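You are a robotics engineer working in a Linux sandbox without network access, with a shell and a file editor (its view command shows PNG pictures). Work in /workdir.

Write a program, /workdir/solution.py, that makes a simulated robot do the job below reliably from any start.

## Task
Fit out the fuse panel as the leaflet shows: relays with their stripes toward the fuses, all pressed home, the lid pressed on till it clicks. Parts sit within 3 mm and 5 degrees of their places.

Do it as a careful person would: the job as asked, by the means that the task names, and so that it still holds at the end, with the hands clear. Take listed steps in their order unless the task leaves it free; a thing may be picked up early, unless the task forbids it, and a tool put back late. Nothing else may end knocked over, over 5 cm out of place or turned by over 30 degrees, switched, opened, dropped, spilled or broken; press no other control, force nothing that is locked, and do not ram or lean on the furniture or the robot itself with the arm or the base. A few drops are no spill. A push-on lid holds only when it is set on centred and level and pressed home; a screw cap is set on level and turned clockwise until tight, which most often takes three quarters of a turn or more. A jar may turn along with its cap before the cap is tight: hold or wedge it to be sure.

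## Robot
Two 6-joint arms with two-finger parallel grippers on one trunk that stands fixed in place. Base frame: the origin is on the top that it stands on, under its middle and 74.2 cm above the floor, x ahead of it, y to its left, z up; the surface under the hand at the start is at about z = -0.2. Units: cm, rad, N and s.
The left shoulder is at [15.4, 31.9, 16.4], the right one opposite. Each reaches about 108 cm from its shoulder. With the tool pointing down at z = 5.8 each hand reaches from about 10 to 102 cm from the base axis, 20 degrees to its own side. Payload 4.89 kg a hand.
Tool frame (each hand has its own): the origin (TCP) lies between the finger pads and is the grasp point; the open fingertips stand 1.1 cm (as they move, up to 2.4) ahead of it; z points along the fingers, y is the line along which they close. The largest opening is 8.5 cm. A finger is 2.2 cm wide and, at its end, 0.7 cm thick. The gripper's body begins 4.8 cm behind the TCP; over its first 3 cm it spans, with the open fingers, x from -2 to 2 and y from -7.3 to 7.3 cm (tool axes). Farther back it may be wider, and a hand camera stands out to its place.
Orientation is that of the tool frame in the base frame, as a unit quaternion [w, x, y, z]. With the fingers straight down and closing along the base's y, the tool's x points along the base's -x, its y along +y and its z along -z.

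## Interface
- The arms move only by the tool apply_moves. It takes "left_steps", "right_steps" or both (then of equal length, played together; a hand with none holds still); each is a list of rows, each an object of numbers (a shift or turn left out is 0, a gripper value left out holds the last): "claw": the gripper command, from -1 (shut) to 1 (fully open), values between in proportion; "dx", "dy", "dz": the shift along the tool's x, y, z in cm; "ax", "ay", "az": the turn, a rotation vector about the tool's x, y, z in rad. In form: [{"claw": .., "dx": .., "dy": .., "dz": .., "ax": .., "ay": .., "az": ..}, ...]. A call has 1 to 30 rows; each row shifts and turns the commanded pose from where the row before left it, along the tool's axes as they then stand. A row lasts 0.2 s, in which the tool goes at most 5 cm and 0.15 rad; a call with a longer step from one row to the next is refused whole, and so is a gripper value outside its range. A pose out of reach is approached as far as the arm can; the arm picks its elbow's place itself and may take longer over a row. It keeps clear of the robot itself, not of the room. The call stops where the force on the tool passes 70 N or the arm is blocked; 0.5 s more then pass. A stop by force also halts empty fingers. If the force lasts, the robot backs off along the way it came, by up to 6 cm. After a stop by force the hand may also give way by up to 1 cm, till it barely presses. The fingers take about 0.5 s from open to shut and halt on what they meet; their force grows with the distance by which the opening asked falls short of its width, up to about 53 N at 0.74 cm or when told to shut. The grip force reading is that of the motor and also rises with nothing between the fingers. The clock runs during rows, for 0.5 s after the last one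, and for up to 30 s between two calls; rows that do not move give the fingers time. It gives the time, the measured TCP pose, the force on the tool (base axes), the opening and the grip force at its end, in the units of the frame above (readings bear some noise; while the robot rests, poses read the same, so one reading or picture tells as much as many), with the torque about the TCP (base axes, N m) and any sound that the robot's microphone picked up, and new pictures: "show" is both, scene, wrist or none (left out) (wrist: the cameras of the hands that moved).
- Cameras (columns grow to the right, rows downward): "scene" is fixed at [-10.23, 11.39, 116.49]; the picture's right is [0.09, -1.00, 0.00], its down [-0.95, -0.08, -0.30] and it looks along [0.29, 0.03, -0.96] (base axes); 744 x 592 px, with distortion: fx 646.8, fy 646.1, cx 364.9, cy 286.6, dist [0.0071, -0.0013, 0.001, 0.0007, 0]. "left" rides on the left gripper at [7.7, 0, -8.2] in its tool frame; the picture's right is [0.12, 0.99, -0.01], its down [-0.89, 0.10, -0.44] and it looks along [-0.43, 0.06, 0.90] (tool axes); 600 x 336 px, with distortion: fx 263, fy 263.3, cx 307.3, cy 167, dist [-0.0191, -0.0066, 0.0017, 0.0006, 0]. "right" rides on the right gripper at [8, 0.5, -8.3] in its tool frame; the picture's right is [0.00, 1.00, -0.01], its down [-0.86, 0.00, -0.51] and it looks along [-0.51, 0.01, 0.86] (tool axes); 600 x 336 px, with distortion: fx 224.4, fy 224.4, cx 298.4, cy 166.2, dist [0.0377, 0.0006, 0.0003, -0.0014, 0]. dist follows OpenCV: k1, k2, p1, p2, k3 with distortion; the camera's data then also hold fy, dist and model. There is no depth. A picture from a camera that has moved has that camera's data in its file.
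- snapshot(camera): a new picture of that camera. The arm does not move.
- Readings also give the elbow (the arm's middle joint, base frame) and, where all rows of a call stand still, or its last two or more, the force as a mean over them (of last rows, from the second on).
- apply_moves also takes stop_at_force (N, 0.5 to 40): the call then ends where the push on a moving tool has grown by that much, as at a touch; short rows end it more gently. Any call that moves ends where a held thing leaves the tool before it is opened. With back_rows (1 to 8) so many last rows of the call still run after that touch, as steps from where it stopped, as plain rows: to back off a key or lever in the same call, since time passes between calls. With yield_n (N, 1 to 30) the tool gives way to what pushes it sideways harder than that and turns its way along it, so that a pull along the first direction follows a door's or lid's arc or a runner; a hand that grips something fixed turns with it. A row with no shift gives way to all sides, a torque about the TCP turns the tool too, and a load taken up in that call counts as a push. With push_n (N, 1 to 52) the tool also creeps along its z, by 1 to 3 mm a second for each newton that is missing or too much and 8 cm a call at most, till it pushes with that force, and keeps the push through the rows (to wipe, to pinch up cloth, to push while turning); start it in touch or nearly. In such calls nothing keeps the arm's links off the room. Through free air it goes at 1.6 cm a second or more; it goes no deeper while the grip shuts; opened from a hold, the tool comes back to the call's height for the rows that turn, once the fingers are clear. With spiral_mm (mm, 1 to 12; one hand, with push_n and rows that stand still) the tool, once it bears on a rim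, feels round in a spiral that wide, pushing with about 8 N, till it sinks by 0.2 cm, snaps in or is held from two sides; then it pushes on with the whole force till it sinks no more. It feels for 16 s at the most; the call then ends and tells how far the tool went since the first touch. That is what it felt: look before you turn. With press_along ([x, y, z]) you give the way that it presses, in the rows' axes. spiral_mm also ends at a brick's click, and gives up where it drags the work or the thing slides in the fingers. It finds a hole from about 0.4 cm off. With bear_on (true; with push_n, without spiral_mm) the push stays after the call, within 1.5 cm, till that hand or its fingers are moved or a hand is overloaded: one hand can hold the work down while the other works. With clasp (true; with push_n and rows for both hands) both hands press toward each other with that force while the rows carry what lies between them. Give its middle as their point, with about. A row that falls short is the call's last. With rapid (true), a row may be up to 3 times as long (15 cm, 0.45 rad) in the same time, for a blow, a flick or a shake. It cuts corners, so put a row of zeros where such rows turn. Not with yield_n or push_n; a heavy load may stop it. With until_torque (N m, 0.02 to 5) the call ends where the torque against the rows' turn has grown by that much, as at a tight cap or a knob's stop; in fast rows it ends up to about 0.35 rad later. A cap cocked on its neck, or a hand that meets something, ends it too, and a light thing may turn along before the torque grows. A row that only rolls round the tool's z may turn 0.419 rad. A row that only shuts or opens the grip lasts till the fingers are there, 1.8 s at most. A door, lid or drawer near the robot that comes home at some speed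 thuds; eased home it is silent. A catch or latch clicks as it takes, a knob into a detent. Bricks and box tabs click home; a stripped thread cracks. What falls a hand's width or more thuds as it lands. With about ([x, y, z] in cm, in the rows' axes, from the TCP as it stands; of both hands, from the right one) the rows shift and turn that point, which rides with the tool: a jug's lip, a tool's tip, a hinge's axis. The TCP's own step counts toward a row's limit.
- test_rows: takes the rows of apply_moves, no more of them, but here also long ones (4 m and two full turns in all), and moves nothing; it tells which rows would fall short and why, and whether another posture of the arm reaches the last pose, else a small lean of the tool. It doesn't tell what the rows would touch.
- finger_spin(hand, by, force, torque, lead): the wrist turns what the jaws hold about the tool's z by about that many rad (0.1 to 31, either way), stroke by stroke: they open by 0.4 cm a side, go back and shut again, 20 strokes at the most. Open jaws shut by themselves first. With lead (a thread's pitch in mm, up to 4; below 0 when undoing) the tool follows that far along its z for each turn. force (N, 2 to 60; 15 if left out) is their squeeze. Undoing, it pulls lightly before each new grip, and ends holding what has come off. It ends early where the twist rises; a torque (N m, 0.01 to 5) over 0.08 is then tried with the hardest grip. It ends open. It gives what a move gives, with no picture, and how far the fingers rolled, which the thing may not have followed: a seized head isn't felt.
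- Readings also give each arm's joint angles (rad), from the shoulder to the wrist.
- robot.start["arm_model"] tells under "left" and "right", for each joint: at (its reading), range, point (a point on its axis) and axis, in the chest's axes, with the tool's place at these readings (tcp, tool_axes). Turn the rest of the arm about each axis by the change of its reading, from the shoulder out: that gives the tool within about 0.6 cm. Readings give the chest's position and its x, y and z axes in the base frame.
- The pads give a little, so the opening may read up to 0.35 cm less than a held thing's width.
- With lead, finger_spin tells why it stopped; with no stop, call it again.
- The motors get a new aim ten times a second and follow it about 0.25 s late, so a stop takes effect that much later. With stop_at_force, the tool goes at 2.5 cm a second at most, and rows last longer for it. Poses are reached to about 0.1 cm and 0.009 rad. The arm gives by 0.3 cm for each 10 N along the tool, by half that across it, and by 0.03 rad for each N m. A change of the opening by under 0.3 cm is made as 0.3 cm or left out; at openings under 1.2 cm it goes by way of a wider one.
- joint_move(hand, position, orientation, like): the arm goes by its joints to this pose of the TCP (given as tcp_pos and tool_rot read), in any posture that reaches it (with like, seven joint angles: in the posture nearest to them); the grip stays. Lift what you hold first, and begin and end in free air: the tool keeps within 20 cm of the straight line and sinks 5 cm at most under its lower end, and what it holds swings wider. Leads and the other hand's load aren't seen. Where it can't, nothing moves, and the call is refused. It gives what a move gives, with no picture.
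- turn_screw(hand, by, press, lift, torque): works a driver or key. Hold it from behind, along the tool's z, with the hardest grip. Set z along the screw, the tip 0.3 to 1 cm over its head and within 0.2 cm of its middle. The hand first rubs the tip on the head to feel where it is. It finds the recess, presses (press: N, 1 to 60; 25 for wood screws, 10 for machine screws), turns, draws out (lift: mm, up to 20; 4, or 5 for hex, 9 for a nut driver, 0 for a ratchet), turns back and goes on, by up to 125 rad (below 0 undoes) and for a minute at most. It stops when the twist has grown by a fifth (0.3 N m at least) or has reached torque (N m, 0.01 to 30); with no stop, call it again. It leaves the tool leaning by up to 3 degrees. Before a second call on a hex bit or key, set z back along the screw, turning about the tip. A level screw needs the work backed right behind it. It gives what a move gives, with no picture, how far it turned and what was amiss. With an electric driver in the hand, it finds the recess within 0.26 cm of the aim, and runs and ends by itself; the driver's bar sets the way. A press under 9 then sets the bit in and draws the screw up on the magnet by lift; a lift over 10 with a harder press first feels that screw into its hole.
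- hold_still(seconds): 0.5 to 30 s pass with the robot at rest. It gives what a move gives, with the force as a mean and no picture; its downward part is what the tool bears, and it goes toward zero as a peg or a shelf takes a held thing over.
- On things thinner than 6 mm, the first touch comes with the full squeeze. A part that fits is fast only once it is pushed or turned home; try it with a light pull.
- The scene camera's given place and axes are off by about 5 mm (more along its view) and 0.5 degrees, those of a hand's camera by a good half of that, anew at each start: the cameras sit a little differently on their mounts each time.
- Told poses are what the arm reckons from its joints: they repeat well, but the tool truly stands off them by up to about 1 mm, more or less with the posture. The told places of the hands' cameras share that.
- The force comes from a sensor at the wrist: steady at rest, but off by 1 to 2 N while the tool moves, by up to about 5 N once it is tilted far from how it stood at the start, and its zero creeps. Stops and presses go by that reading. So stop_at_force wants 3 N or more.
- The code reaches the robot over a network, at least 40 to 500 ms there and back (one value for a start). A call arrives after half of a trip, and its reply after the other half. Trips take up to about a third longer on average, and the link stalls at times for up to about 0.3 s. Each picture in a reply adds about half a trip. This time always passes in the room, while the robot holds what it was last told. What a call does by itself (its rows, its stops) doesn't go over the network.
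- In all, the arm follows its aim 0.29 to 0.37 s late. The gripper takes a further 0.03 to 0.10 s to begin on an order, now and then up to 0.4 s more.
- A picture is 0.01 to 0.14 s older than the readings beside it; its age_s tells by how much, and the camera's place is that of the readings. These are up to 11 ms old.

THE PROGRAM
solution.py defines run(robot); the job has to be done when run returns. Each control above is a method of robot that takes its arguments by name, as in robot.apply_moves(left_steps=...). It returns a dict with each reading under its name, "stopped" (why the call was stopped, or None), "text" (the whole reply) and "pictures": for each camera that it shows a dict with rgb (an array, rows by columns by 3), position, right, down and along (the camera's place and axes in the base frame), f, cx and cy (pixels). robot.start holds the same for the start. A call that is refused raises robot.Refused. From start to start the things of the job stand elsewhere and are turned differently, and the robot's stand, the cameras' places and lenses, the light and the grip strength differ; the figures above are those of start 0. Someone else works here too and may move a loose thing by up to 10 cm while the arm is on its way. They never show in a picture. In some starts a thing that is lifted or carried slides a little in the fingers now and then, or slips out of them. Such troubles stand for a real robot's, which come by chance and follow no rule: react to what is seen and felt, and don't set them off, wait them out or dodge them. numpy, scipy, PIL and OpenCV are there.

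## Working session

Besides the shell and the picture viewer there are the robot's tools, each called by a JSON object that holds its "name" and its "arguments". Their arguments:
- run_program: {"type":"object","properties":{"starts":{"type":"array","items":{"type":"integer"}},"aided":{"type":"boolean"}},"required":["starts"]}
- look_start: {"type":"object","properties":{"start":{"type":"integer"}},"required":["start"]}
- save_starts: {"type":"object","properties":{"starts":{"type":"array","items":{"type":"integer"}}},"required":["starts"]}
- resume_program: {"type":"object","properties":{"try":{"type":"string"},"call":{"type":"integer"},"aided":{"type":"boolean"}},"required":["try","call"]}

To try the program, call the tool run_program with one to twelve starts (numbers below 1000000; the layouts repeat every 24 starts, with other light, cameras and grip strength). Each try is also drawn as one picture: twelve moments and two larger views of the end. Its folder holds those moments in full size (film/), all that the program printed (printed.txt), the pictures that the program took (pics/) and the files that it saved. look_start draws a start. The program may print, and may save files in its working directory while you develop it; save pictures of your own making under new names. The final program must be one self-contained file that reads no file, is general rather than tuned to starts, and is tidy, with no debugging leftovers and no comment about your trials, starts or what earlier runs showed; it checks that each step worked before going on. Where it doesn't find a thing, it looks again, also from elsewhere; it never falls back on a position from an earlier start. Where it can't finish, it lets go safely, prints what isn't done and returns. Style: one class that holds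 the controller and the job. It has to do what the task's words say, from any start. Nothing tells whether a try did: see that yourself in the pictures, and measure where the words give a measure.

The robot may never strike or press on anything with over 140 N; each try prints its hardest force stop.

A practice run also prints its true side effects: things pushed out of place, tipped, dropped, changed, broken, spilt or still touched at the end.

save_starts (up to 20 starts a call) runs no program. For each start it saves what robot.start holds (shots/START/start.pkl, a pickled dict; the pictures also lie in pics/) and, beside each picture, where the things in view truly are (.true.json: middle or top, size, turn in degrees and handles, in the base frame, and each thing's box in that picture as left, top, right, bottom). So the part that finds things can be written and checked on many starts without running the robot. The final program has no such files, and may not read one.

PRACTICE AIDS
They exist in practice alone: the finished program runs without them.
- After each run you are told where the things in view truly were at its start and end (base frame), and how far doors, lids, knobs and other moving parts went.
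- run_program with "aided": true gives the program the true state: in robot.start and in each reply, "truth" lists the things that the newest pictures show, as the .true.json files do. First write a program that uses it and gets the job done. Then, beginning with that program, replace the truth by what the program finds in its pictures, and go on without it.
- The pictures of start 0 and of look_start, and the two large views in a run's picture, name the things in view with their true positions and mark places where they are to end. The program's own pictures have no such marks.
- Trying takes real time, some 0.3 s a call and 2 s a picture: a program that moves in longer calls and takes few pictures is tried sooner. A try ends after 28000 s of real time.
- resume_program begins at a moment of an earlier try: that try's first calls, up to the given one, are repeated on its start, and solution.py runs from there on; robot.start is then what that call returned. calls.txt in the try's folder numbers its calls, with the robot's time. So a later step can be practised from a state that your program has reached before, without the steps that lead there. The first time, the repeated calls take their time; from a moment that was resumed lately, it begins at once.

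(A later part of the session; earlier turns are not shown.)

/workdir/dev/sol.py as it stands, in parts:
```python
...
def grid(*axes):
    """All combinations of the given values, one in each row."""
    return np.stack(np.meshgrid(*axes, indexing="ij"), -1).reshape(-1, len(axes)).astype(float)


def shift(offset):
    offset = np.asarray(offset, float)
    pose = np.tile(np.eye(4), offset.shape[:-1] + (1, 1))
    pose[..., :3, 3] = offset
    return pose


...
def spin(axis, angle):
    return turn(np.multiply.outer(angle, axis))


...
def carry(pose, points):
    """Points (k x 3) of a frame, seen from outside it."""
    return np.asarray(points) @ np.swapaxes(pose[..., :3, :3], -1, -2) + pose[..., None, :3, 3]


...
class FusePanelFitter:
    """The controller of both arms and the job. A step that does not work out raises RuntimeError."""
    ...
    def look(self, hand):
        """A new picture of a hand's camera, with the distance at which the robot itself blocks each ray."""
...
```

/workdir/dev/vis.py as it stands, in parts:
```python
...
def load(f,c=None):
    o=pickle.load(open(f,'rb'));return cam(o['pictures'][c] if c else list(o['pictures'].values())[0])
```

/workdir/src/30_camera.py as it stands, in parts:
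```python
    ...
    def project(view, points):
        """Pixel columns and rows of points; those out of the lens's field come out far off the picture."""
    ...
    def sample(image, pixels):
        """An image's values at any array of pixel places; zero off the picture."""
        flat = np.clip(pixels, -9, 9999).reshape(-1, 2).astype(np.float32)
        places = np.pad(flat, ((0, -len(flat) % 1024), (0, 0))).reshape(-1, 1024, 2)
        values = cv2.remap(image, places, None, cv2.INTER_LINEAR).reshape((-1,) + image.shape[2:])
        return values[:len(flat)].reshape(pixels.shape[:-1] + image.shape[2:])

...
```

{"name": "run_program", "arguments": {"starts": [25,26,27,28,29,30,31,32,33,34,35,36], "aided": true}}

```text
start 25: the program crashed; ended at 9 s after 6 calls; force stops 0; side effects: none; picture: runs/011_start25/film.png
truly, at the start (base frame, cm): blade fuse middle [32.4, 2.2, 0.2], turned 91.0 degrees; blade fuse middle [39.4, 1.6, 0.2], turned 110.0 degrees; blade fuse middle [7.8, -7.1, 0.2], turned 45.0 degrees; blade fuse middle [5.6, 13.8, 0.2], turned 72.0 degrees; blade fuse middle [43.5, 27.4, 0.2], turned -62.0 degrees; blade fuse middle [35.5, 19.9, 0.2], turned 88.0 degrees; blade fuse middle [6.7, 7.1, 0.2], turned -39.0 degrees; blade fuse middle [16.2, -3.2, 0.2], turned 118.0 degrees; blade fuse middle [16.7, 5.1, 0.2], turned 80.0 degrees; blade fuse middle [32.1, 30.9, 0.2], turned -144.0 degrees; cube relay middle [11.7, -15.0, 1.1], turned -53.0 degrees; cube relay middle [38.8, -21.3, 1.1], turned 31.0 degrees; cube relay middle [20.9, -30.0, 1.1], turned 96.0 degrees; cube relay middle [46.4, -2.5, 1.1], turned 92.0 degrees; cube relay middle [45.9, -9.1, 1.1], turned -112.0 degrees; panel lid middle [42.4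, -39.3, 2.9], turned 101.0 degrees
truly, at the end (base frame, cm): blade fuse middle [32.4, 2.2, 0.2], turned 91.0 degrees; blade fuse middle [39.4, 1.6, 0.2], turned 110.0 degrees; blade fuse middle [7.8, -7.1, 0.2], turned 45.0 degrees; blade fuse middle [5.6, 13.8, 0.2], turned 72.0 degrees; blade fuse middle [43.5, 27.4, 0.2], turned -62.0 degrees; blade fuse middle [35.5, 19.9, 0.2], turned 88.0 degrees; blade fuse middle [6.7, 7.1, 0.2], turned -39.0 degrees; blade fuse middle [16.2, -3.2, 0.2], turned 118.0 degrees; blade fuse middle [16.7, 5.1, 0.2], turned 80.0 degrees; blade fuse middle [32.1, 30.9, 0.2], turned -144.0 degrees; cube relay middle [11.7, -15.0, 1.1], turned -53.0 degrees; cube relay middle [38.8, -21.3, 1.1], turned 31.0 degrees; cube relay middle [20.9, -30.0, 1.1], turned 96.0 degrees; cube relay middle [46.4, -2.5, 1.1], turned 92.0 degrees; cube relay middle [45.9, -9.1, 1.1], turned -112.0 degrees; panel lid middle [42.4, -39.3, 2.9], turned 101.0 degrees
16 5.545807838439941
Traceback (most recent call last):
  File "solution.py", line 688, in run
    t = [t for t in truth.values() if 'leaflet' in t['name']][0]
        ~~~~~~~~~~~~~~~~~~~~~~~~~~~~~~~~~~~~~~~~~~~~~~~~~~~~~^^^
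IndexError: list index out of range

start 26: the program crashed; ended at 11 s after 6 calls; force stops 0; side effects: none; picture: runs/011_start26/film.png
truly, at the start (base frame, cm): blade fuse middle [39.0, 3.2, -0.4], turned -59.0 degrees; blade fuse middle [42.8, 13.8, -0.4], turned 32.0 degrees; blade fuse middle [45.7, -1.2, -0.4], turned -39.0 degrees; blade fuse middle [14.4, 12.7, -0.4], turned 59.0 degrees; blade fuse middle [46.0, 24.8, -0.4], turned 163.0 degrees; blade fuse middle [17.5, 18.9, -0.4], turned 70.0 degrees; blade fuse middle [19.4, 33.2, -0.4], turned -61.0 degrees; blade fuse middle [41.8, 31.4, -0.4], turned -74.0 degrees; blade fuse middle [41.0, 21.2, -0.4], turned 176.0 degrees; blade fuse middle [11.5, -5.7, -0.4], turned 24.0 degrees; cube relay middle [13.7, -19.1, 0.6], turned -112.0 degrees; cube relay middle [21.6, -11.6, 0.6], turned 6.0 degrees; cube relay middle [12.8, -25.9, 0.6], turned -143.0 degrees; cube relay middle [31.3, -8.7, 0.6], turned 36.0 degrees; cube relay middle [29.5, -26.7, 0.6], turned -80.0 degrees; panel lid middle [45.4, -20.9, 2.5], turned -96.0 degrees
truly, at the end (base frame, cm): blade fuse middle [39.0, 3.2, -0.4], turned -59.0 degrees; blade fuse middle [42.8, 13.8, -0.4], turned 32.0 degrees; blade fuse middle [45.7, -1.2, -0.4], turned -39.0 degrees; blade fuse middle [14.4, 12.7, -0.4], turned 59.0 degrees; blade fuse middle [46.0, 24.8, -0.4], turned 163.0 degrees; blade fuse middle [17.5, 18.9, -0.4], turned 70.0 degrees; blade fuse middle [19.4, 33.2, -0.4], turned -61.0 degrees; blade fuse middle [41.8, 31.4, -0.4], turned -74.0 degrees; blade fuse middle [41.0, 21.2, -0.4], turned 176.0 degrees; blade fuse middle [11.5, -5.7, -0.4], turned 24.0 degrees; cube relay middle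 [13.7, -19.1, 0.6], turned -112.0 degrees; cube relay middle [21.6, -11.6, 0.6], turned 6.0 degrees; cube relay middle [12.8, -25.9, 0.6], turned -143.0 degrees; cube relay middle [31.3, -8.7, 0.6], turned 36.0 degrees; panel lid middle [45.4, -20.9, 2.5], turned -96.0 degrees; fuse panel leaflet middle [60.9, 11.6, 11.7], turned -89.0 degrees
16 6.249468564987183
Traceback (most recent call last):
  File "solution.py", line 688, in run
    t = [t for t in truth.values() if 'leaflet' in t['name']][0]
        ~~~~~~~~~~~~~~~~~~~~~~~~~~~~~~~~~~~~~~~~~~~~~~~~~~~~~^^^
IndexError: list index out of range

start 27: the program crashed; ended at 7 s after 6 calls; force stops 0; side effects: none; picture: runs/011_start27/film.png
truly, at the start (base frame, cm): blade fuse middle [8.8, 26.0, -0.4], turned -119.0 degrees; blade fuse middle [22.0, 34.9, -0.4], turned -15.0 degrees; blade fuse middle [18.3, 10.7, -0.4], turned -102.0 degrees; blade fuse middle [49.2, 35.3, -0.4], turned -85.0 degrees; blade fuse middle [24.8, 25.5, -0.4], turned 63.0 degrees; blade fuse middle [49.5, 18.8, -0.4], turned 105.0 degrees; blade fuse middle [40.3, 15.1, -0.4], turned -8.0 degrees; blade fuse middle [42.1, 41.6, -0.4], turned -38.0 degrees; blade fuse middle [41.9, 8.2, -0.4], turned 17.0 degrees; blade fuse middle [49.3, 6.7, -0.4], turned -116.0 degrees; cube relay middle [10.4, -28.1, 0.5], turned 62.0 degrees; cube relay middle [28.6, -8.6, 0.5], turned -32.0 degrees; cube relay middle [47.4, -7.0, 0.5], turned -126.0 degrees; cube relay middle [45.8, 0.0, 0.5], turned 136.0 degrees; cube relay middle [26.9, -14.1, 0.5], turned 143.0 degrees; panel lid middle [42.2, -24.0, 2.3], turned -78.0 degrees
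truly, at the end (base frame, cm): blade fuse middle [8.8, 26.0, -0.4], turned -119.0 degrees; blade fuse middle [22.0, 34.9, -0.4], turned -15.0 degrees; blade fuse middle [18.3, 10.7, -0.4], turned -102.0 degrees; blade fuse middle [49.2, 35.3, -0.4], turned -85.0 degrees; blade fuse middle [24.8, 25.5, -0.4], turned 63.0 degrees; blade fuse middle [49.5, 18.8, -0.4], turned 105.0 degrees; blade fuse middle [40.3, 15.1, -0.4], turned -8.0 degrees; blade fuse middle [42.1, 41.6, -0.4], turned -38.0 degrees; blade fuse middle [41.9, 8.2, -0.4], turned 17.0 degrees; blade fuse middle [49.3, 6.7, -0.4], turned -116.0 degrees; cube relay middle [10.4, -28.1, 0.5], turned 62.0 degrees; cube relay middle [28.6, -8.6, 0.5], turned -32.0 degrees; cube relay middle [47.4, -7.0, 0.5], turned -126.0 degrees; cube relay middle [45.8, 0.0, 0.5], turned 136.0 degrees; cube relay middle [26.9, -14.1, 0.5], turned 143.0 degrees; panel lid middle [42.2, -24.0, 2.3], turned -78.0 degrees
16 4.500133752822876
Traceback (most recent call last):
  File "solution.py", line 688, in run
    t = [t for t in truth.values() if 'leaflet' in t['name']][0]
        ~~~~~~~~~~~~~~~~~~~~~~~~~~~~~~~~~~~~~~~~~~~~~~~~~~~~~^^^
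IndexError: list index out of range

start 28: the program crashed; ended at 11 s after 6 calls; force stops 0; side effects: none; picture: runs/011_start28/film.png
truly, at the start (base frame, cm): blade fuse middle [6.1, 16.9, -0.1], turned 159.0 degrees; blade fuse middle [15.9, 14.3, -0.1], turned 8.0 degrees; blade fuse middle [46.1, 20.1, -0.1], turned 84.0 degrees; blade fuse middle [38.3, -18.3, -0.1], turned 149.0 degrees; blade fuse middle [34.3, 38.2, -0.1], turned 108.0 degrees; blade fuse middle [41.6, 13.9, -0.1], turned 151.0 degrees; blade fuse middle [11.8, -8.7, -0.1], turned 98.0 degrees; blade fuse middle [40.9, 0.5, -0.1], turned 173.0 degrees; blade fuse middle [47.8, 0.6, -0.1], turned 10.0 degrees; blade fuse middle [12.2, 21.2, -0.1], turned 99.0 degrees; cube relay middle [18.4, -36.6, 0.8], turned -5.0 degrees; cube relay middle [36.9, -39.6, 0.8], turned -103.0 degrees; cube relay middle [25.2, -18.3, 0.8], turned -73.0 degrees; cube relay middle [49.9, -22.5, 0.8], turned 130.0 degrees; cube relay middle [42.4, -8.5, 0.8], turned -40.0 degrees; panel lid middle [52.7, -41.6, 2.7], turned 40.0 degrees
truly, at the end (base frame, cm): blade fuse middle [6.1, 16.9, -0.1], turned 159.0 degrees; blade fuse middle [15.9, 14.3, -0.1], turned 8.0 degrees; blade fuse middle [46.1, 20.1, -0.1], turned 84.0 degrees; blade fuse middle [38.3, -18.3, -0.1], turned 149.0 degrees; blade fuse middle [34.3, 38.2, -0.1], turned 108.0 degrees; blade fuse middle [41.6, 13.9, -0.1], turned 151.0 degrees; blade fuse middle [11.8, -8.7, -0.1], turned 98.0 degrees; blade fuse middle [40.9, 0.5, -0.1], turned 173.0 degrees; blade fuse middle [47.8, 0.6, -0.1], turned 10.0 degrees; blade fuse middle [12.2, 21.2, -0.1], turned 99.0 degrees; cube relay middle [18.4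, -36.6, 0.8], turned -5.0 degrees; cube relay middle [36.9, -39.6, 0.8], turned -103.0 degrees; cube relay middle [25.2, -18.3, 0.8], turned -73.0 degrees; cube relay middle [49.9, -22.5, 0.8], turned 130.0 degrees; cube relay middle [42.4, -8.5, 0.8], turned -40.0 degrees; panel lid middle [52.7, -41.6, 2.7], turned 40.0 degrees
16 6.091092824935913
Traceback (most recent call last):
  File "solution.py", line 688, in run
    t = [t for t in truth.values() if 'leaflet' in t['name']][0]
        ~~~~~~~~~~~~~~~~~~~~~~~~~~~~~~~~~~~~~~~~~~~~~~~~~~~~~^^^
IndexError: list index out of range

start 29: the program ran to its end; ended at 185 s after 81 calls; force stops 0; side effects: none; picture: runs/011_start29/film.png
truly, at the start (base frame, cm): blade fuse middle [24.7, 44.2, -0.4], turned -23.0 degrees; blade fuse middle [45.0, -2.3, -0.4], turned -141.0 degrees; blade fuse middle [30.5, 46.8, -0.4], turned 44.0 degrees; blade fuse middle [21.2, 31.2, -0.4], turned 39.0 degrees; blade fuse middle [51.3, 16.4, -0.4], turned -82.0 degrees; blade fuse middle [44.3, 20.8, -0.4], turned 149.0 degrees; blade fuse middle [21.3, 13.0, -0.4], turned 177.0 degrees; blade fuse middle [28.1, 17.1, -0.4], turned 1.0 degrees; blade fuse middle [43.7, 12.9, -0.4], turned 13.0 degrees; blade fuse middle [50.1, 30.6, -0.4], turned 14.0 degrees; cube relay middle [16.8, -12.9, 0.5], turned -155.0 degrees; cube relay middle [27.8, -44.6, 0.5], turned -95.0 degrees; cube relay middle [18.8, -6.5, 0.5], turned 30.0 degrees; cube relay middle [38.6, -31.9, 0.5], turned -73.0 degrees; panel lid middle [51.6, -31.2, 2.5], turned 91.0 degrees; fuse panel leaflet middle [66.0, 7.2, 11.9], turned -88.0 degrees
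truly, at the end (base frame, cm): blade fuse middle [24.7, 44.2, -0.4], turned -23.0 degrees; blade fuse middle [45.0, -2.3, -0.4], turned -141.0 degrees; blade fuse middle [30.5, 46.8, -0.4], turned 44.0 degrees; blade fuse middle [21.2, 31.2, -0.4], turned 39.0 degrees; blade fuse middle [51.3, 16.4, -0.4], turned -82.0 degrees; blade fuse middle [44.3, 20.8, -0.4], turned 149.0 degrees; blade fuse middle [21.3, 13.0, -0.4], turned 177.0 degrees; blade fuse middle [28.1, 17.1, -0.4], turned 1.0 degrees; blade fuse middle [43.7, 12.9, -0.4], turned 13.0 degrees; blade fuse middle [50.1, 30.6, -0.4], turned 14.0 degrees; cube relay middle [12.7, -0.7, 0.5], turned -27.0 degrees; cube relay middle [16.8, -12.9, 0.5], turned -155.0 degrees; cube relay middle [27.8, -44.6, 0.5], turned -95.0 degrees; cube relay middle [18.8, -6.5, 0.5], turned 30.0 degrees; cube relay middle [38.6, -31.9, 0.5], turned -73.0 degrees; panel lid middle [51.6, -31.2, 2.5], turned 91.0 degrees
0.9854445303812023 -0.7858586349496903 [array([31.13,  0.65,  3.17]), array([30.95,  0.64,  3.14])] 55.745426416397095
19 105.19909334182739

start 30: the program ran to its end; ended at 168 s after 81 calls; force stops 0; side effects: none; picture: runs/011_start30/film.png
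truly, at the start (base frame, cm): blade fuse middle [45.9, 3.5, -0.4], turned 125.0 degrees; blade fuse middle [41.6, 29.2, -0.4], turned 9.0 degrees; blade fuse middle [29.6, 15.2, -0.4], turned -13.0 degrees; blade fuse middle [37.2, 26.1, -0.4], turned -167.0 degrees; blade fuse middle [44.6, 11.6, -0.4], turned -176.0 degrees; blade fuse middle [34.7, 13.3, -0.4], turned 122.0 degrees; blade fuse middle [20.3, 15.6, -0.4], turned -152.0 degrees; blade fuse middle [39.6, 18.4, -0.4], turned 38.0 degrees; cube relay middle [16.6, 1.4, 0.5], turned 172.0 degrees; cube relay middle [46.5, -9.0, 0.5], turned -34.0 degrees; cube relay middle [37.9, -11.5, 0.5], turned -36.0 degrees; cube relay middle [35.3, -18.7, 0.5], turned 110.0 degrees; cube relay middle [13.6, -6.7, 0.5], turned -15.0 degrees; panel lid middle [55.9, -26.5, 2.4], turned -157.0 degrees; fuse panel leaflet middle [60.2, 7.3, 12.2], turned -86.0 degrees; fuse holder middle [25.4, 33.5, 0.1], turned -94.0 degrees
truly, at the end (base frame, cm): blade fuse middle [45.9, 3.5, -0.4], turned 125.0 degrees; blade fuse middle [41.6, 29.2, -0.4], turned 9.0 degrees; blade fuse middle [10.9, 12.1, -0.4], turned -13.0 degrees; blade fuse middle [29.6, 15.2, -0.4], turned -13.0 degrees; blade fuse middle [37.2, 26.1, -0.4], turned -167.0 degrees; blade fuse middle [44.6, 11.6, -0.4], turned -176.0 degrees; blade fuse middle [34.7, 13.3, -0.4], turned 122.0 degrees; blade fuse middle [20.3, 15.6, -0.4], turned -152.0 degrees; blade fuse middle [39.6, 18.4, -0.4], turned 38.0 degrees; cube relay middle [46.5, -9.0, 0.5], turned -34.0 degrees; cube relay middle [37.9, -11.5, 0.5], turned -36.0 degrees; cube relay middle [35.3, -18.7, 0.5], turned 110.0 degrees; panel lid middle [55.9, -26.5, 2.4], turned -157.0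 degrees; relay holder middle [29.1, -28.6, 0.1], turned -85.0 degrees; fuse panel leaflet middle [60.2, 7.3, 12.2], turned -86.0 degrees
0.9742290440365484 -0.8258530072654837 [array([30.34,  0.64,  3.12]), array([30.36,  0.64,  3.02])] 54.044074058532715
19 94.46100974082947

start 31: the program ran to its end; ended at 182 s after 83 calls; force stops 0; side effects: none; picture: runs/011_start31/film.png
truly, at the start (base frame, cm): 
truly, at the end (base frame, cm): blade fuse middle [16.2, 21.0, 0.4], turned 44.0 degrees; blade fuse middle [33.0, 47.6, 0.4], turned -30.0 degrees; blade fuse middle [12.9, 12.4, 0.4], turned -41.0 degrees; blade fuse middle [43.0, -5.2, 0.4], turned 120.0 degrees; blade fuse middle [40.8, 8.7, 0.4], turned 151.0 degrees; blade fuse middle [43.5, 16.0, 0.4], turned -173.0 degrees; cube relay middle [32.3, -12.7, 1.3], turned -36.0 degrees; cube relay middle [4.1, -26.7, 1.3], turned 132.0 degrees; cube relay middle [10.5, -14.3, 1.3], turned 25.0 degrees; cube relay middle [37.0, 1.8, 1.3], turned 4.0 degrees; cube relay middle [25.9, -40.5, 1.3], turned 62.0 degrees; panel lid middle [45.2, -27.7, 3.2], turned 107.0 degrees; fuse panel leaflet middle [60.4, 3.8, 12.3], turned -97.0 degrees; relay holder middle [18.2, -27.3, 0.9], turned -91.0 degrees
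0.9409097422205738 0.00022978631044656694 [array([23.65,  0.38,  3.72]), array([23.7 ,  0.35,  3.8 ])] 56.628490924835205
18 106.59296751022339

start 32: the program ran to its end; ended at 194 s after 81 calls; force stops 0; side effects: none; picture: runs/011_start32/film.png
truly, at the start (base frame, cm): blade fuse middle [46.0, 3.0, -0.3], turned -105.0 degrees; blade fuse middle [17.6, 7.4, -0.3], turned 98.0 degrees; blade fuse middle [43.0, 14.9, -0.3], turned 23.0 degrees; blade fuse middle [19.3, -8.5, -0.3], turned -44.0 degrees; blade fuse middle [15.8, -19.4, -0.3], turned -10.0 degrees; blade fuse middle [23.8, -3.1, 0.7], turned 34.0 degrees; blade fuse middle [41.2, 21.6, -0.3], turned 71.0 degrees; blade fuse middle [39.5, 2.9, -0.3], turned 83.0 degrees; blade fuse middle [21.3, 1.0, -0.3], turned -99.0 degrees; blade fuse middle [42.0, -10.1, -0.3], turned 168.0 degrees; cube relay middle [35.6, -30.4, 0.7], turned 30.0 degrees; cube relay middle [42.1, -22.9, 0.7], turned -47.0 degrees; cube relay middle [42.1, -30.7, 0.7], turned 7.0 degrees; panel lid middle [56.9, -47.4, 2.6], turned -37.0 degrees; fuse panel leaflet middle [63.2, -4.1, 12.5], turned -86.0 degrees; relay holder middle [36.6, -47.5, 0.3], turned -59.0 degrees
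truly, at the end (base frame, cm): blade fuse middle [46.0, 3.0, -0.3], turned -105.0 degrees; blade fuse middle [17.6, 7.4, -0.3], turned 98.0 degrees; blade fuse middle [19.3, -8.5, -0.3], turned -44.0 degrees; blade fuse middle [15.8, -19.4, -0.3], turned -10.0 degrees; blade fuse middle [23.8, -3.1, 0.7], turned 34.0 degrees; blade fuse middle [41.2, 21.6, -0.3], turned 71.0 degrees; blade fuse middle [39.5, 2.9, -0.3], turned 83.0 degrees; blade fuse middle [21.3, 1.0, -0.3], turned -99.0 degrees; blade fuse middle [42.0, -10.1, -0.3], turned 168.0 degrees; cube relay middle [35.6, -30.4, 0.7], turned 30.0 degrees; cube relay middle [20.2, -59.8, 0.7], turned 163.0 degrees; cube relay middle [42.1, -22.9, 0.7], turned -47.0 degrees; cube relay middle [42.1, -30.7, 0.7], turned 7.0 degrees; cube relay middle [19.7, -49.4, 0.7], turned -125.0 degrees; panel lid middle [56.9, -47.4, 2.6], turned -37.0 degrees; relay holder middle [36.6, -47.5, 0.3], turned -59.0 degrees
0.9901326245066997 -0.687647468619629 [array([ 30.89, -14.83,   3.26]), array([ 30.87, -14.85,   3.29])] 62.11357283592224
19 107.26426982879639

start 33: the program ran to its end; ended at 168 s after 81 calls; force stops 0; side effects: none; picture: runs/011_start33/film.png
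truly, at the start (base frame, cm): blade fuse middle [12.1, 21.5, 0.4], turned -41.0 degrees; blade fuse middle [44.7, 20.9, 0.4], turned -76.0 degrees; blade fuse middle [37.0, 12.6, 0.4], turned -50.0 degrees; blade fuse middle [20.4, 32.0, 0.4], turned 108.0 degrees; blade fuse middle [54.6, 24.0, 0.4], turned 84.0 degrees; blade fuse middle [33.0, 45.7, 0.4], turned -22.0 degrees; blade fuse middle [43.4, 7.4, 0.4], turned -21.0 degrees; blade fuse middle [52.0, 15.4, 0.4], turned 19.0 degrees; blade fuse middle [52.0, 29.6, 0.4], turned 10.0 degrees; blade fuse middle [15.8, 3.3, 0.4], turned -142.0 degrees; cube relay middle [51.5, -5.5, 1.3], turned -132.0 degrees; cube relay middle [35.9, -46.3, 1.3], turned 111.0 degrees; cube relay middle [48.1, 0.0, 1.3], turned -12.0 degrees; cube relay middle [13.8, -14.2, 1.3], turned -171.0 degrees; panel lid middle [45.5, -28.0, 3.1], turned 169.0 degrees; fuse panel leaflet middle [68.2, 3.9, 12.3], turned -88.0 degrees
truly, at the end (base frame, cm): blade fuse middle [12.1, 21.5, 0.4], turned -41.0 degrees; blade fuse middle [44.7, 20.9, 0.4], turned -76.0 degrees; blade fuse middle [37.0, 12.6, 0.4], turned -50.0 degrees; blade fuse middle [33.0, 45.7, 0.4], turned -22.0 degrees; blade fuse middle [43.4, 7.4, 0.4], turned -21.0 degrees; blade fuse middle [52.0, 15.4, 0.4], turned 19.0 degrees; blade fuse middle [15.8, 3.3, 0.4], turned -142.0 degrees; cube relay middle [5.3, -24.2, 1.3], turned 103.0 degrees; cube relay middle [51.5, -5.5, 1.3], turned -132.0 degrees; cube relay middle [35.9, -46.3, 1.3], turned 111.0 degrees; cube relay middle [48.1, 0.0, 1.3], turned -12.0 degrees; cube relay middle [13.8, -14.2, 1.3], turned -171.0 degrees; panel lid middle [45.5, -28.0, 3.1], turned 169.0 degrees; relay holder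 middle [24.9, -32.0, 0.9], turned -68.0 degrees; fuse panel leaflet middle [68.2, 3.9, 12.3], turned -88.0 degrees
0.9352010255436203 0.010316614343371722 [array([31.42,  0.36,  3.77]), array([31.38,  0.41,  3.73])] 54.01162576675415
19 94.4538037776947

start 34: the program crashed; ended at 10 s after 6 calls; force stops 0; side effects: none; picture: runs/011_start34/film.png
truly, at the start (base frame, cm): blade fuse middle [30.8, 47.6, 0.3], turned 84.0 degrees; blade fuse middle [37.9, 16.8, 0.3], turned 67.0 degrees; blade fuse middle [42.6, 51.3, 0.3], turned 115.0 degrees; blade fuse middle [44.1, 7.0, 0.3], turned 175.0 degrees; blade fuse middle [37.6, 46.3, 0.3], turned 58.0 degrees; blade fuse middle [43.8, 1.2, 0.3], turned 29.0 degrees; blade fuse middle [43.7, 16.8, 0.3], turned -82.0 degrees; blade fuse middle [19.2, 32.7, 0.3], turned -55.0 degrees; blade fuse middle [28.4, 37.4, 0.3], turned -173.0 degrees; blade fuse middle [7.4, 7.3, 0.3], turned -144.0 degrees; cube relay middle [31.4, -21.5, 1.2], turned -30.0 degrees; cube relay middle [11.3, -16.5, 1.2], turned -157.0 degrees; cube relay middle [33.3, -14.1, 1.2], turned -21.0 degrees; cube relay middle [10.1, -2.1, 1.2], turned -23.0 degrees; cube relay middle [13.4, 4.8, 1.2], turned -57.0 degrees; panel lid middle [36.9, -38.8, 3.1], turned 175.0 degrees
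truly, at the end (base frame, cm): blade fuse middle [30.8, 47.6, 0.3], turned 84.0 degrees; blade fuse middle [37.9, 16.8, 0.3], turned 67.0 degrees; blade fuse middle [42.6, 51.3, 0.3], turned 115.0 degrees; blade fuse middle [44.1, 7.0, 0.3], turned 175.0 degrees; blade fuse middle [37.6, 46.3, 0.3], turned 58.0 degrees; blade fuse middle [43.8, 1.2, 0.3], turned 29.0 degrees; blade fuse middle [43.7, 16.8, 0.3], turned -82.0 degrees; blade fuse middle [19.2, 32.7, 0.3], turned -55.0 degrees; blade fuse middle [28.4, 37.4, 0.3], turned -173.0 degrees; blade fuse middle [7.4, 7.3, 0.3], turned -144.0 degrees; cube relay middle [31.4, -21.5, 1.2], turned -30.0 degrees; cube relay middle [11.3, -16.5, 1.2], turned -157.0 degrees; cube relay middle [33.3, -14.1, 1.2], turned -21.0 degrees; cube relay middle [10.1, -2.1, 1.2], turned -23.0 degrees; cube relay middle [13.4, 4.8, 1.2], turned -57.0 degrees; panel lid middle [36.9, -38.8, 3.1], turned 175.0 degrees
16 5.783375263214111
Traceback (most recent call last):
  File "solution.py", line 688, in run
    t = [t for t in truth.values() if 'leaflet' in t['name']][0]
        ~~~~~~~~~~~~~~~~~~~~~~~~~~~~~~~~~~~~~~~~~~~~~~~~~~~~~^^^
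IndexError: list index out of range

start 35: the program ran to its end; ended at 169 s after 83 calls; force stops 0; side effects: none; picture: runs/011_start35/film.png
truly, at the start (base frame, cm): blade fuse middle [49.7, 31.8, 0.3], turned -44.0 degrees; blade fuse middle [47.6, 41.6, 0.3], turned 15.0 degrees; blade fuse middle [42.2, 27.4, 0.3], turned 158.0 degrees; blade fuse middle [51.5, 14.2, 0.3], turned -112.0 degrees; blade fuse middle [42.2, -3.1, 0.3], turned -149.0 degrees; blade fuse middle [28.4, 23.1, 0.3], turned -151.0 degrees; blade fuse middle [42.1, 9.1, 0.3], turned 174.0 degrees; blade fuse middle [52.2, 20.7, 0.3], turned -105.0 degrees; blade fuse middle [25.1, 30.0, 0.3], turned -23.0 degrees; cube relay middle [14.9, -16.1, 1.2], turned -115.0 degrees; cube relay middle [18.8, -2.8, 1.2], turned 91.0 degrees; cube relay middle [8.0, -25.1, 1.2], turned 106.0 degrees; cube relay middle [19.3, 7.5, 1.2], turned -40.0 degrees; cube relay middle [25.0, -38.4, 1.2], turned 144.0 degrees; panel lid middle [44.6, -24.2, 3.1], turned 152.0 degrees; fuse panel leaflet middle [66.5, 11.8, 14.2], turned -98.0 degrees
truly, at the end (base frame, cm): blade fuse middle [49.7, 31.8, 0.3], turned -44.0 degrees; blade fuse middle [47.6, 41.6, 0.3], turned 15.0 degrees; blade fuse middle [42.2, 27.4, 0.3], turned 158.0 degrees; blade fuse middle [51.5, 14.2, 0.3], turned -112.0 degrees; blade fuse middle [42.2, -3.1, 0.3], turned -149.0 degrees; blade fuse middle [28.4, 23.1, 0.3], turned -151.0 degrees; blade fuse middle [42.1, 9.1, 0.3], turned 174.0 degrees; blade fuse middle [52.2, 20.7, 0.3], turned -105.0 degrees; blade fuse middle [25.1, 30.0, 0.3], turned -23.0 degrees; cube relay middle [14.9, -16.1, 1.2], turned -115.0 degrees; cube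 relay middle [18.8, -2.8, 1.2], turned 91.0 degrees; cube relay middle [8.0, -25.1, 1.2], turned 106.0 degrees; cube relay middle [19.3, 7.5, 1.2], turned -40.0 degrees; cube relay middle [25.0, -38.4, 1.2], turned 144.0 degrees; panel lid middle [44.6, -24.2, 3.1], turned 152.0 degrees; relay holder middle [26.5, -25.0, 0.9], turned -60.0 degrees
0.9372345917029445 -0.050781817933133855 [array([31.07,  8.19,  3.75]), array([31.  ,  8.17,  3.65])] 50.1138334274292
19 98.72532773017883

start 36: the program crashed; ended at 8 s after 6 calls; force stops 0; side effects: none; picture: runs/011_start36/film.png
truly, at the start (base frame, cm): blade fuse middle [42.0, 2.2, -0.5], turned -55.0 degrees; blade fuse middle [8.9, 18.3, -0.5], turned 63.0 degrees; blade fuse middle [45.7, 11.8, -0.5], turned -143.0 degrees; blade fuse middle [28.4, 12.4, -0.5], turned 89.0 degrees; blade fuse middle [45.4, -5.0, -0.5], turned -53.0 degrees; blade fuse middle [16.9, 15.6, -0.5], turned -129.0 degrees; blade fuse middle [16.1, 31.7, -0.5], turned 122.0 degrees; blade fuse middle [23.0, 14.8, -0.5], turned 10.0 degrees; blade fuse middle [48.3, 18.3, -0.5], turned 67.0 degrees; blade fuse middle [20.0, 8.2, -0.5], turned 9.0 degrees; cube relay middle [11.5, -20.0, 0.4], turned -120.0 degrees; cube relay middle [15.5, -27.3, 0.4], turned 166.0 degrees; cube relay middle [33.2, -14.9, 0.4], turned -35.0 degrees; cube relay middle [18.8, -10.8, 0.4], turned 20.0 degrees; cube relay middle [1.8, -20.5, 0.4], turned -34.0 degrees; panel lid middle [39.1, -28.7, 2.2], turned 161.0 degrees
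truly, at the end (base frame, cm): blade fuse middle [42.0, 2.2, -0.5], turned -55.0 degrees; blade fuse middle [8.9, 18.3, -0.5], turned 63.0 degrees; blade fuse middle [45.7, 11.8, -0.5], turned -143.0 degrees; blade fuse middle [28.4, 12.4, -0.5], turned 89.0 degrees; blade fuse middle [45.4, -5.0, -0.5], turned -53.0 degrees; blade fuse middle [16.9, 15.6, -0.5], turned -129.0 degrees; blade fuse middle [16.1, 31.7, -0.5], turned 122.0 degrees; blade fuse middle [23.0, 14.8, -0.5], turned 10.0 degrees; blade fuse middle [48.3, 18.3, -0.5], turned 67.0 degrees; blade fuse middle [20.0, 8.2, -0.5], turned 9.0 degrees; cube relay middle [11.5, -20.0, 0.4], turned -120.0 degrees; cube relay middle [15.5, -27.3, 0.4], turned 166.0 degrees; cube relay middle [18.8, -10.8, 0.4], turned 20.0 degrees; cube relay middle [1.8, -20.5, 0.4], turned -34.0 degrees; panel lid middle [39.1, -28.7, 2.2], turned 161.0 degrees; fuse holder middle [35.9, 28.0, 0.0], turned -63.0 degrees
16 5.441213607788086
Traceback (most recent call last):
  File "solution.py", line 688, in run
    t = [t for t in truth.values() if 'leaflet' in t['name']][0]
        ~~~~~~~~~~~~~~~~~~~~~~~~~~~~~~~~~~~~~~~~~~~~~~~~~~~~~^^^
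IndexError: list index out of range
```

```bash
cd /workdir; cat > dev/off.py <<'E'
import sys,pickle,glob,time,re
sys.path.insert(0,'/workdir/dev')
from sol import *
np.set_printoptions(precision=2,suppress=True,linewidth=190)
def runs(pat='runs/01*'):
    return sorted(glob.glob('/workdir/'+pat+'/rec.pkl'))
def opened(f):
    d=pickle.load(open(f,'rb'))
    class R: start=d['start']
    J=FusePanelFitter(R); J.data=d; J.name=f.split('/')[-2]
    return J
def view(J,r):
    p=dict(r['picture'],rgb=cv2.imdecode(r['picture']['rgb'],1))
    J.reply=r['reply']; J.robot.snapshot=lambda camera:{'pictures':{camera:p}}
    v=J.look(r['hand']); v.tag=r['tag']; v.truth=r['truth']; v.reply=r['reply']; return v
def views(J,tag,hand=None):
    return [view(J,r) for r in J.data['rec'] if (r['tag']==tag or r['tag'][0]==tag) and hand in (None,r['hand'])]
def mont(ims,n,f='/workdir/tmp/a.png',s=1):
    h=max(i.shape[0] for i in ims);w=max(i.shape[1] for i in ims)
    ims=[np.pad(i if i.ndim==3 else np.dstack([i]*3),((0,h-i.shape[0]+2),(0,w-i.shape[1]+2),(0,0))) for i in ims]
    ims+= [0*ims[0]]*(-len(ims)%n)
    m=np.vstack([np.hstack(ims[i:i+n]) for i in range(0,len(ims),n)]).clip(0,255).astype(np.uint8)
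    if s!=1: m=cv2.resize(m,None,fx=s,fy=s,interpolation=cv2.INTER_AREA if s<1 else cv2.INTER_CUBIC)
    cv2.imwrite(f,m[...,::-1])
E
python3 - <<'E'
import sys; sys.path.insert(0,'dev')
from off import *
ims=[]
for f in runs()[:12]:
    J=opened(f); v=views(J,'wide'); ims+=[v[1].picture['rgb']]
mont(ims,3)
ims=[]
for f in runs()[:12]:
    J=opened(f); v=views(J,'leaf'); ims+=[x.picture['rgb'] for x in v]
mont(ims[:12],2,'tmp/b.png')
E
```

```text
(no output)
```

View /workdir/tmp/a.png

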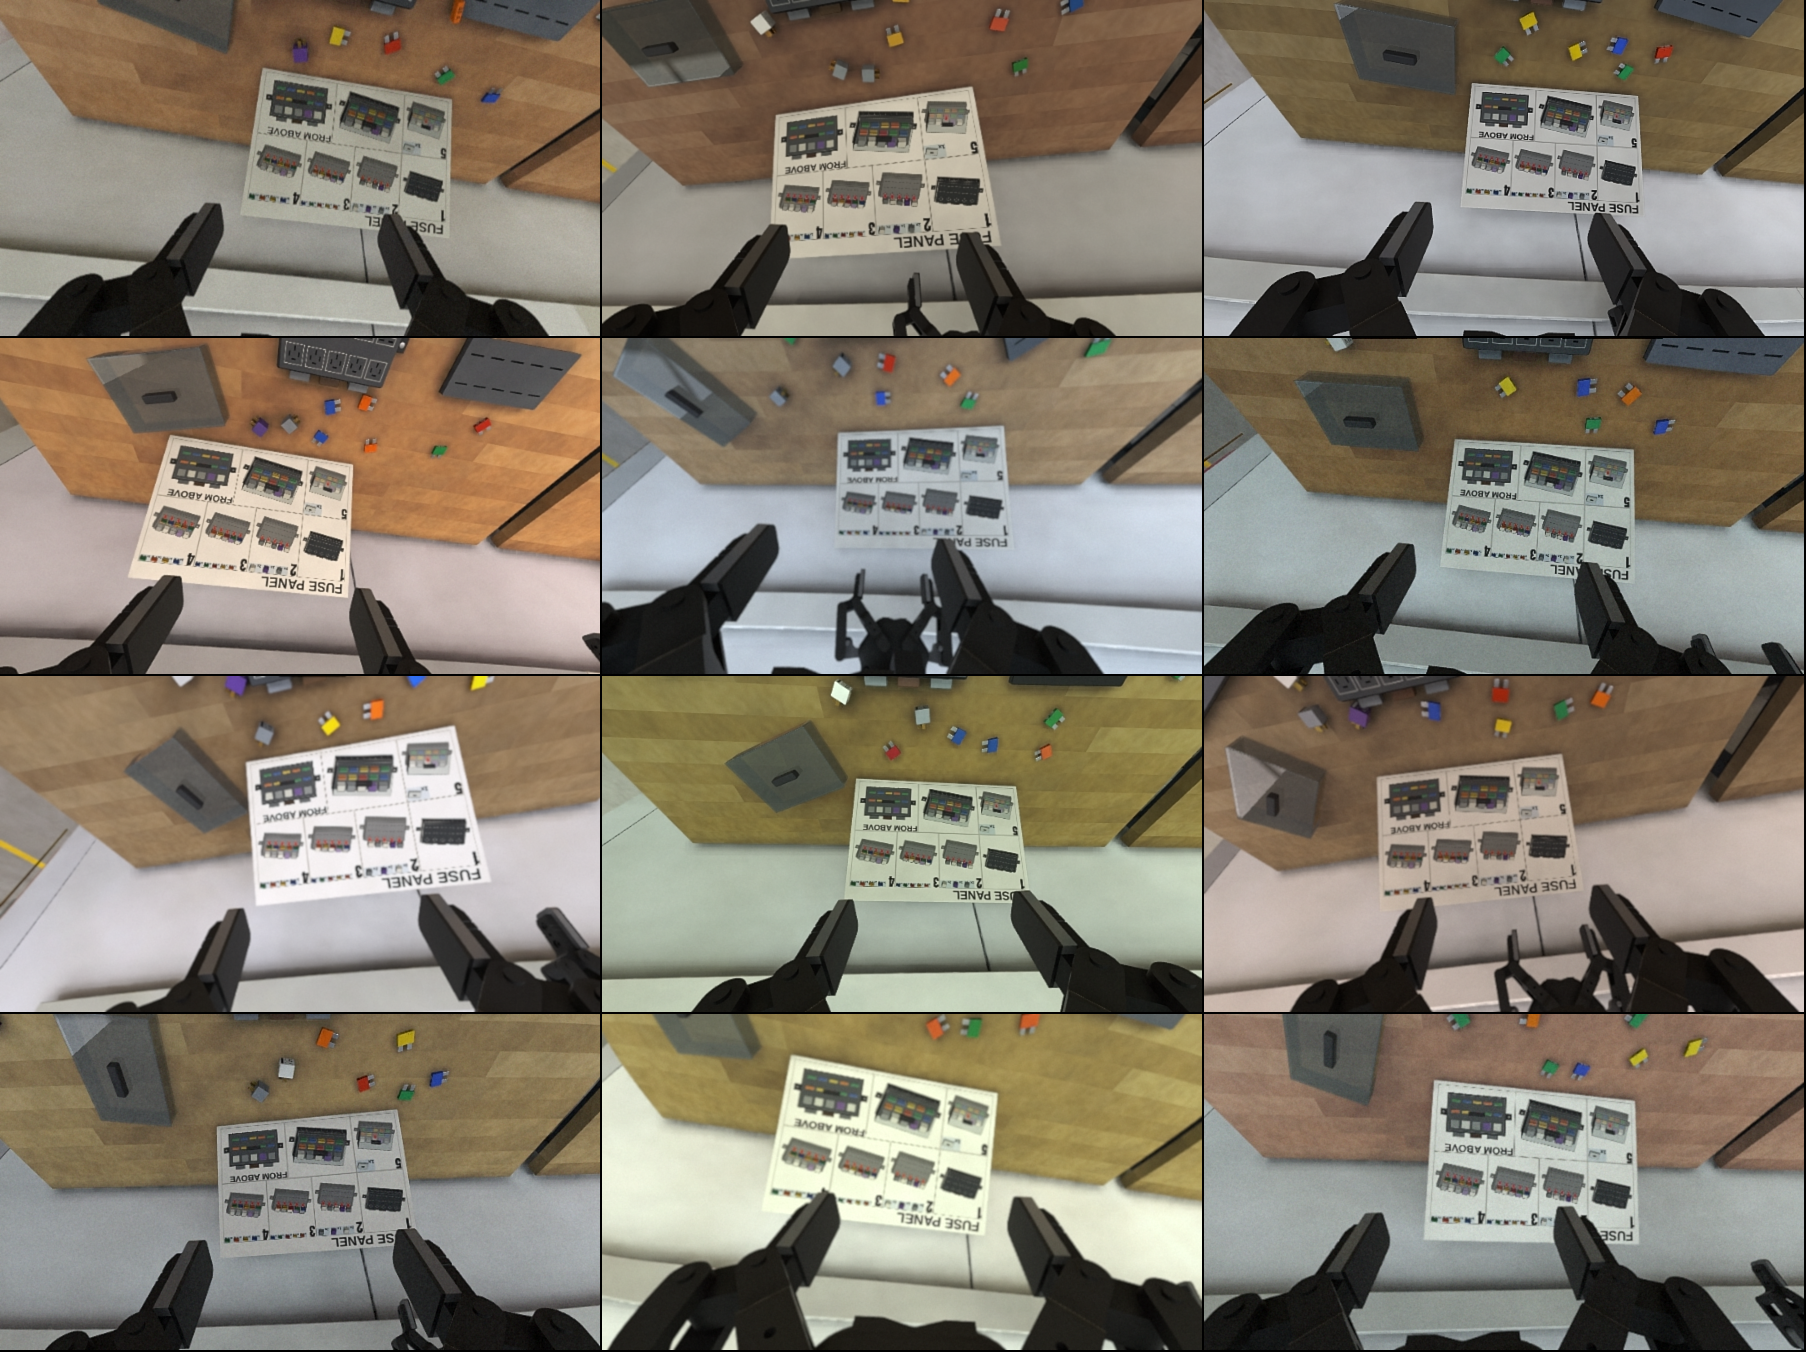

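View /workdir/tmp/b.png

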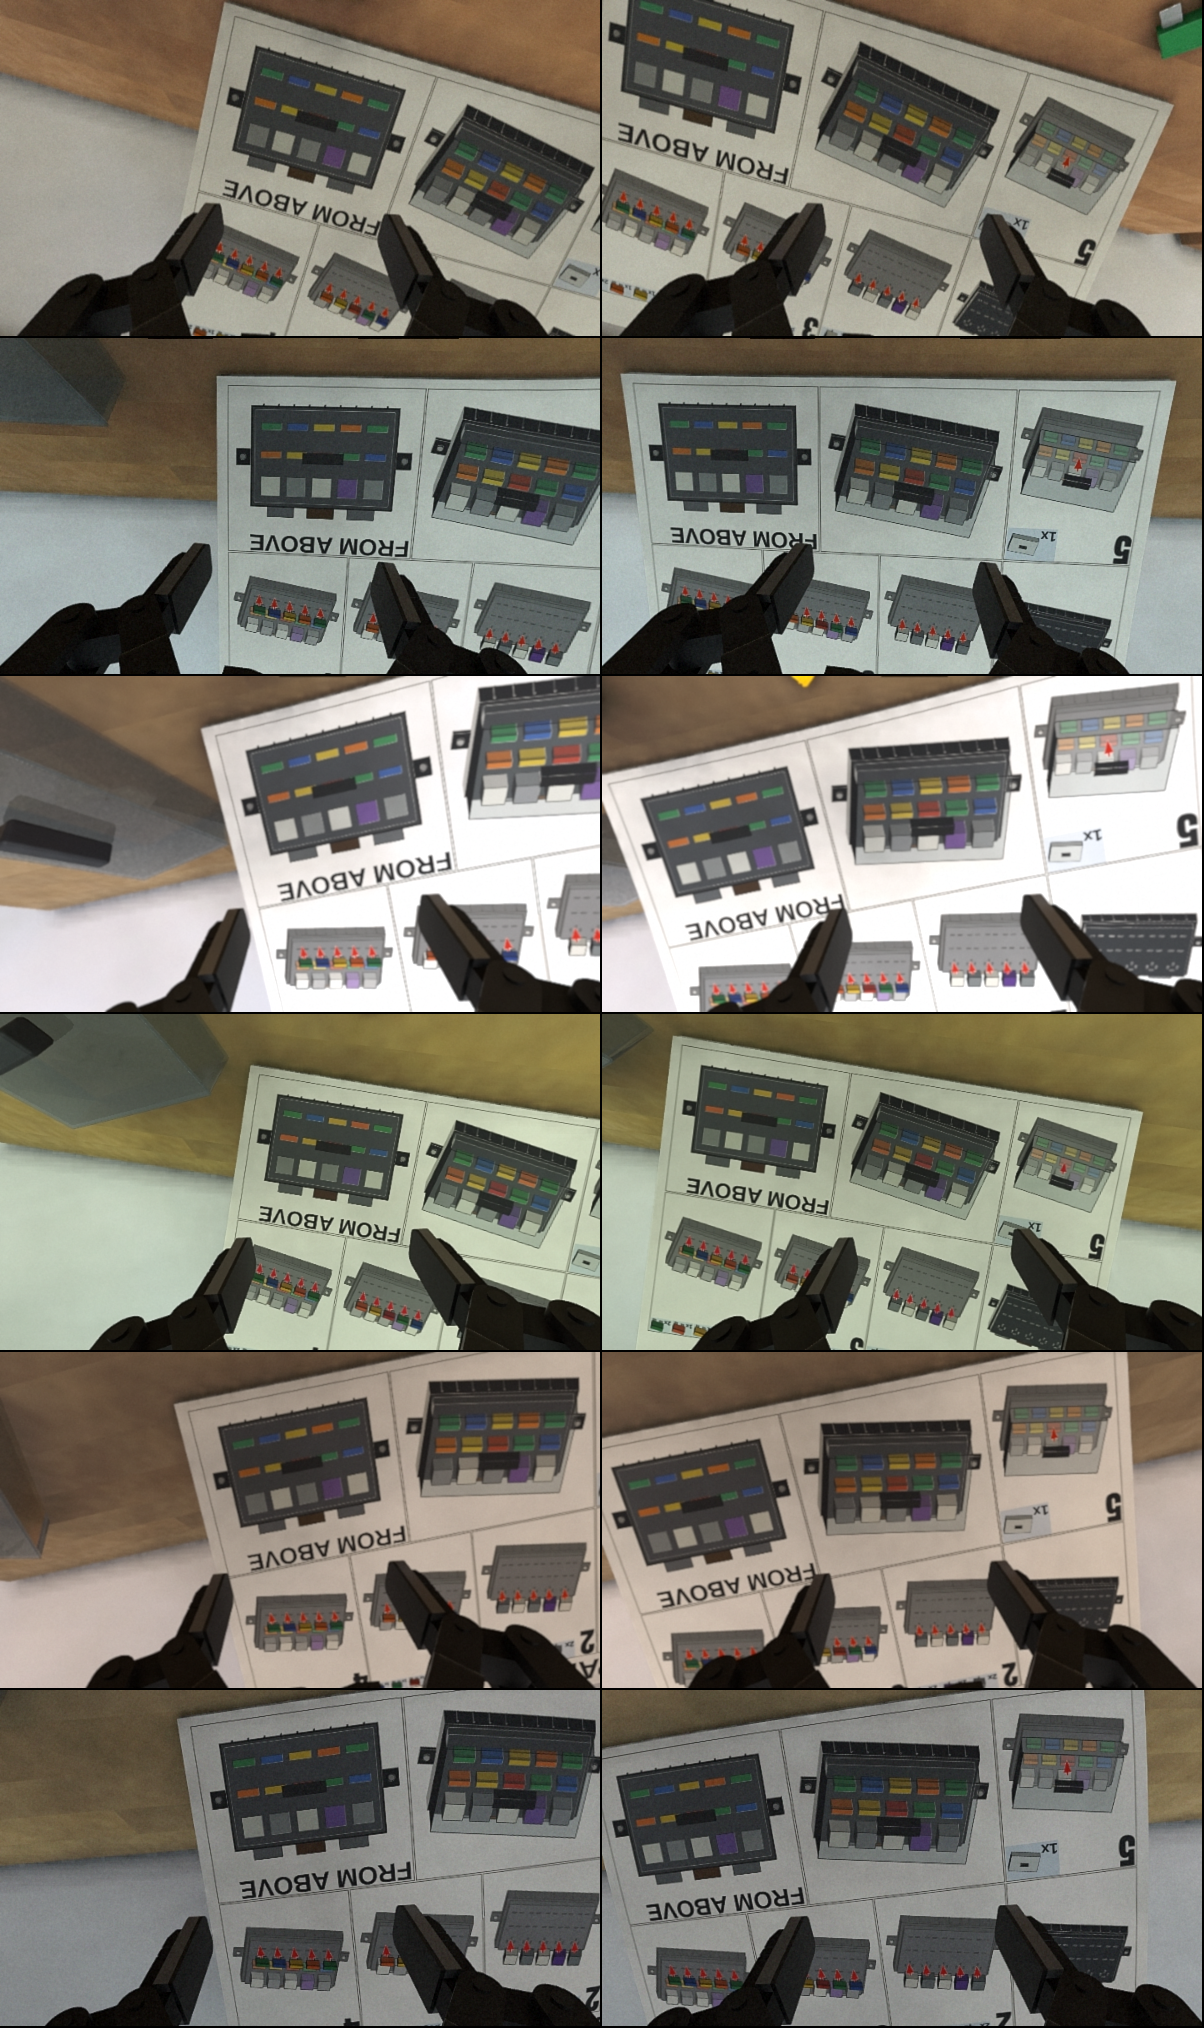

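```bash
cd /workdir; python3 - <<'E'
import sys; sys.path.insert(0,'dev')
from off import *
ims=[]
R=runs()
for k,c in ((0,[(452,99),(262,68),(241,215),(450,237)]),(3,[(353,464-338),(170,435-338),(129,577-338),(349,597-338)]),(6,[(456,726-676),(246,762-676),(257,905-676),(490,881-676)]),(11,[(1635-1204,1101-1014),(1435-1204,1080-1014),(1424-1204,1239-1014),(1639-1204,1244-1014)])):
    J=opened(R[k]); v=views(J,'wide')[1]; c=np.array(c,float)
    tz=min(t['foot_top_z'][0] for t in J.data['truth'])
    def pose(p): return shift((p[0],p[1],tz))@spin(Z,p[2])@spin(X,p[3])
    def res(p): return (J.project(v,carry(pose(p),np.array([(-.5,0,0),(.5,0,0),(.5,1,0),(-.5,1,0)])*(p[4],p[5],1)))-c).ravel()
    f=least_squares(res,[50,0,-1.57,1,42,30]); print(J.name,f.x,f.x[5]/f.x[4],np.abs(f.fun).max(),[ (t['size'],t['centre']) for t in J.data['truth'] if 'leaf' in t['name']])
    g=grid(np.linspace(.8,-.1,720),np.linspace(-.6,.6,960),[0])[:,[1,0,2]]*f.x[4]
    im=J.sample(v.picture['rgb'],J.project(v,carry(pose(f.x),g))).reshape(720,960,3).copy()
    im[::80]=(255,0,0); im[:,::80]=(255,0,0); ims.append(im)
mont(ims,2,s=.8)
E
```

```text
010_start24 [52.89 12.1  -1.68  1.04 44.79 31.9 ] 0.7120887030359991 0.3864167019754632 [([44.1, 20.2, 27.9], [62.6, 11.2, 13.8])]
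011_start27 [54.08 -5.7  -1.64  1.04 43.98 31.35] 0.7129330259711136 0.35622498367922617 []
011_start30 [50.95  7.11 -1.51  1.02 42.42 29.96] 0.7062364976956974 0.13361730681549489 [([41.6, 19.1, 26.3], [60.2, 7.3, 12.2])]
011_start35 [55.89 13.53 -1.71  1.04 45.74 32.55] 0.7116096015730112 0.39651178533534903 [([45.2, 20.7, 28.5], [66.5, 11.8, 14.2])]
```

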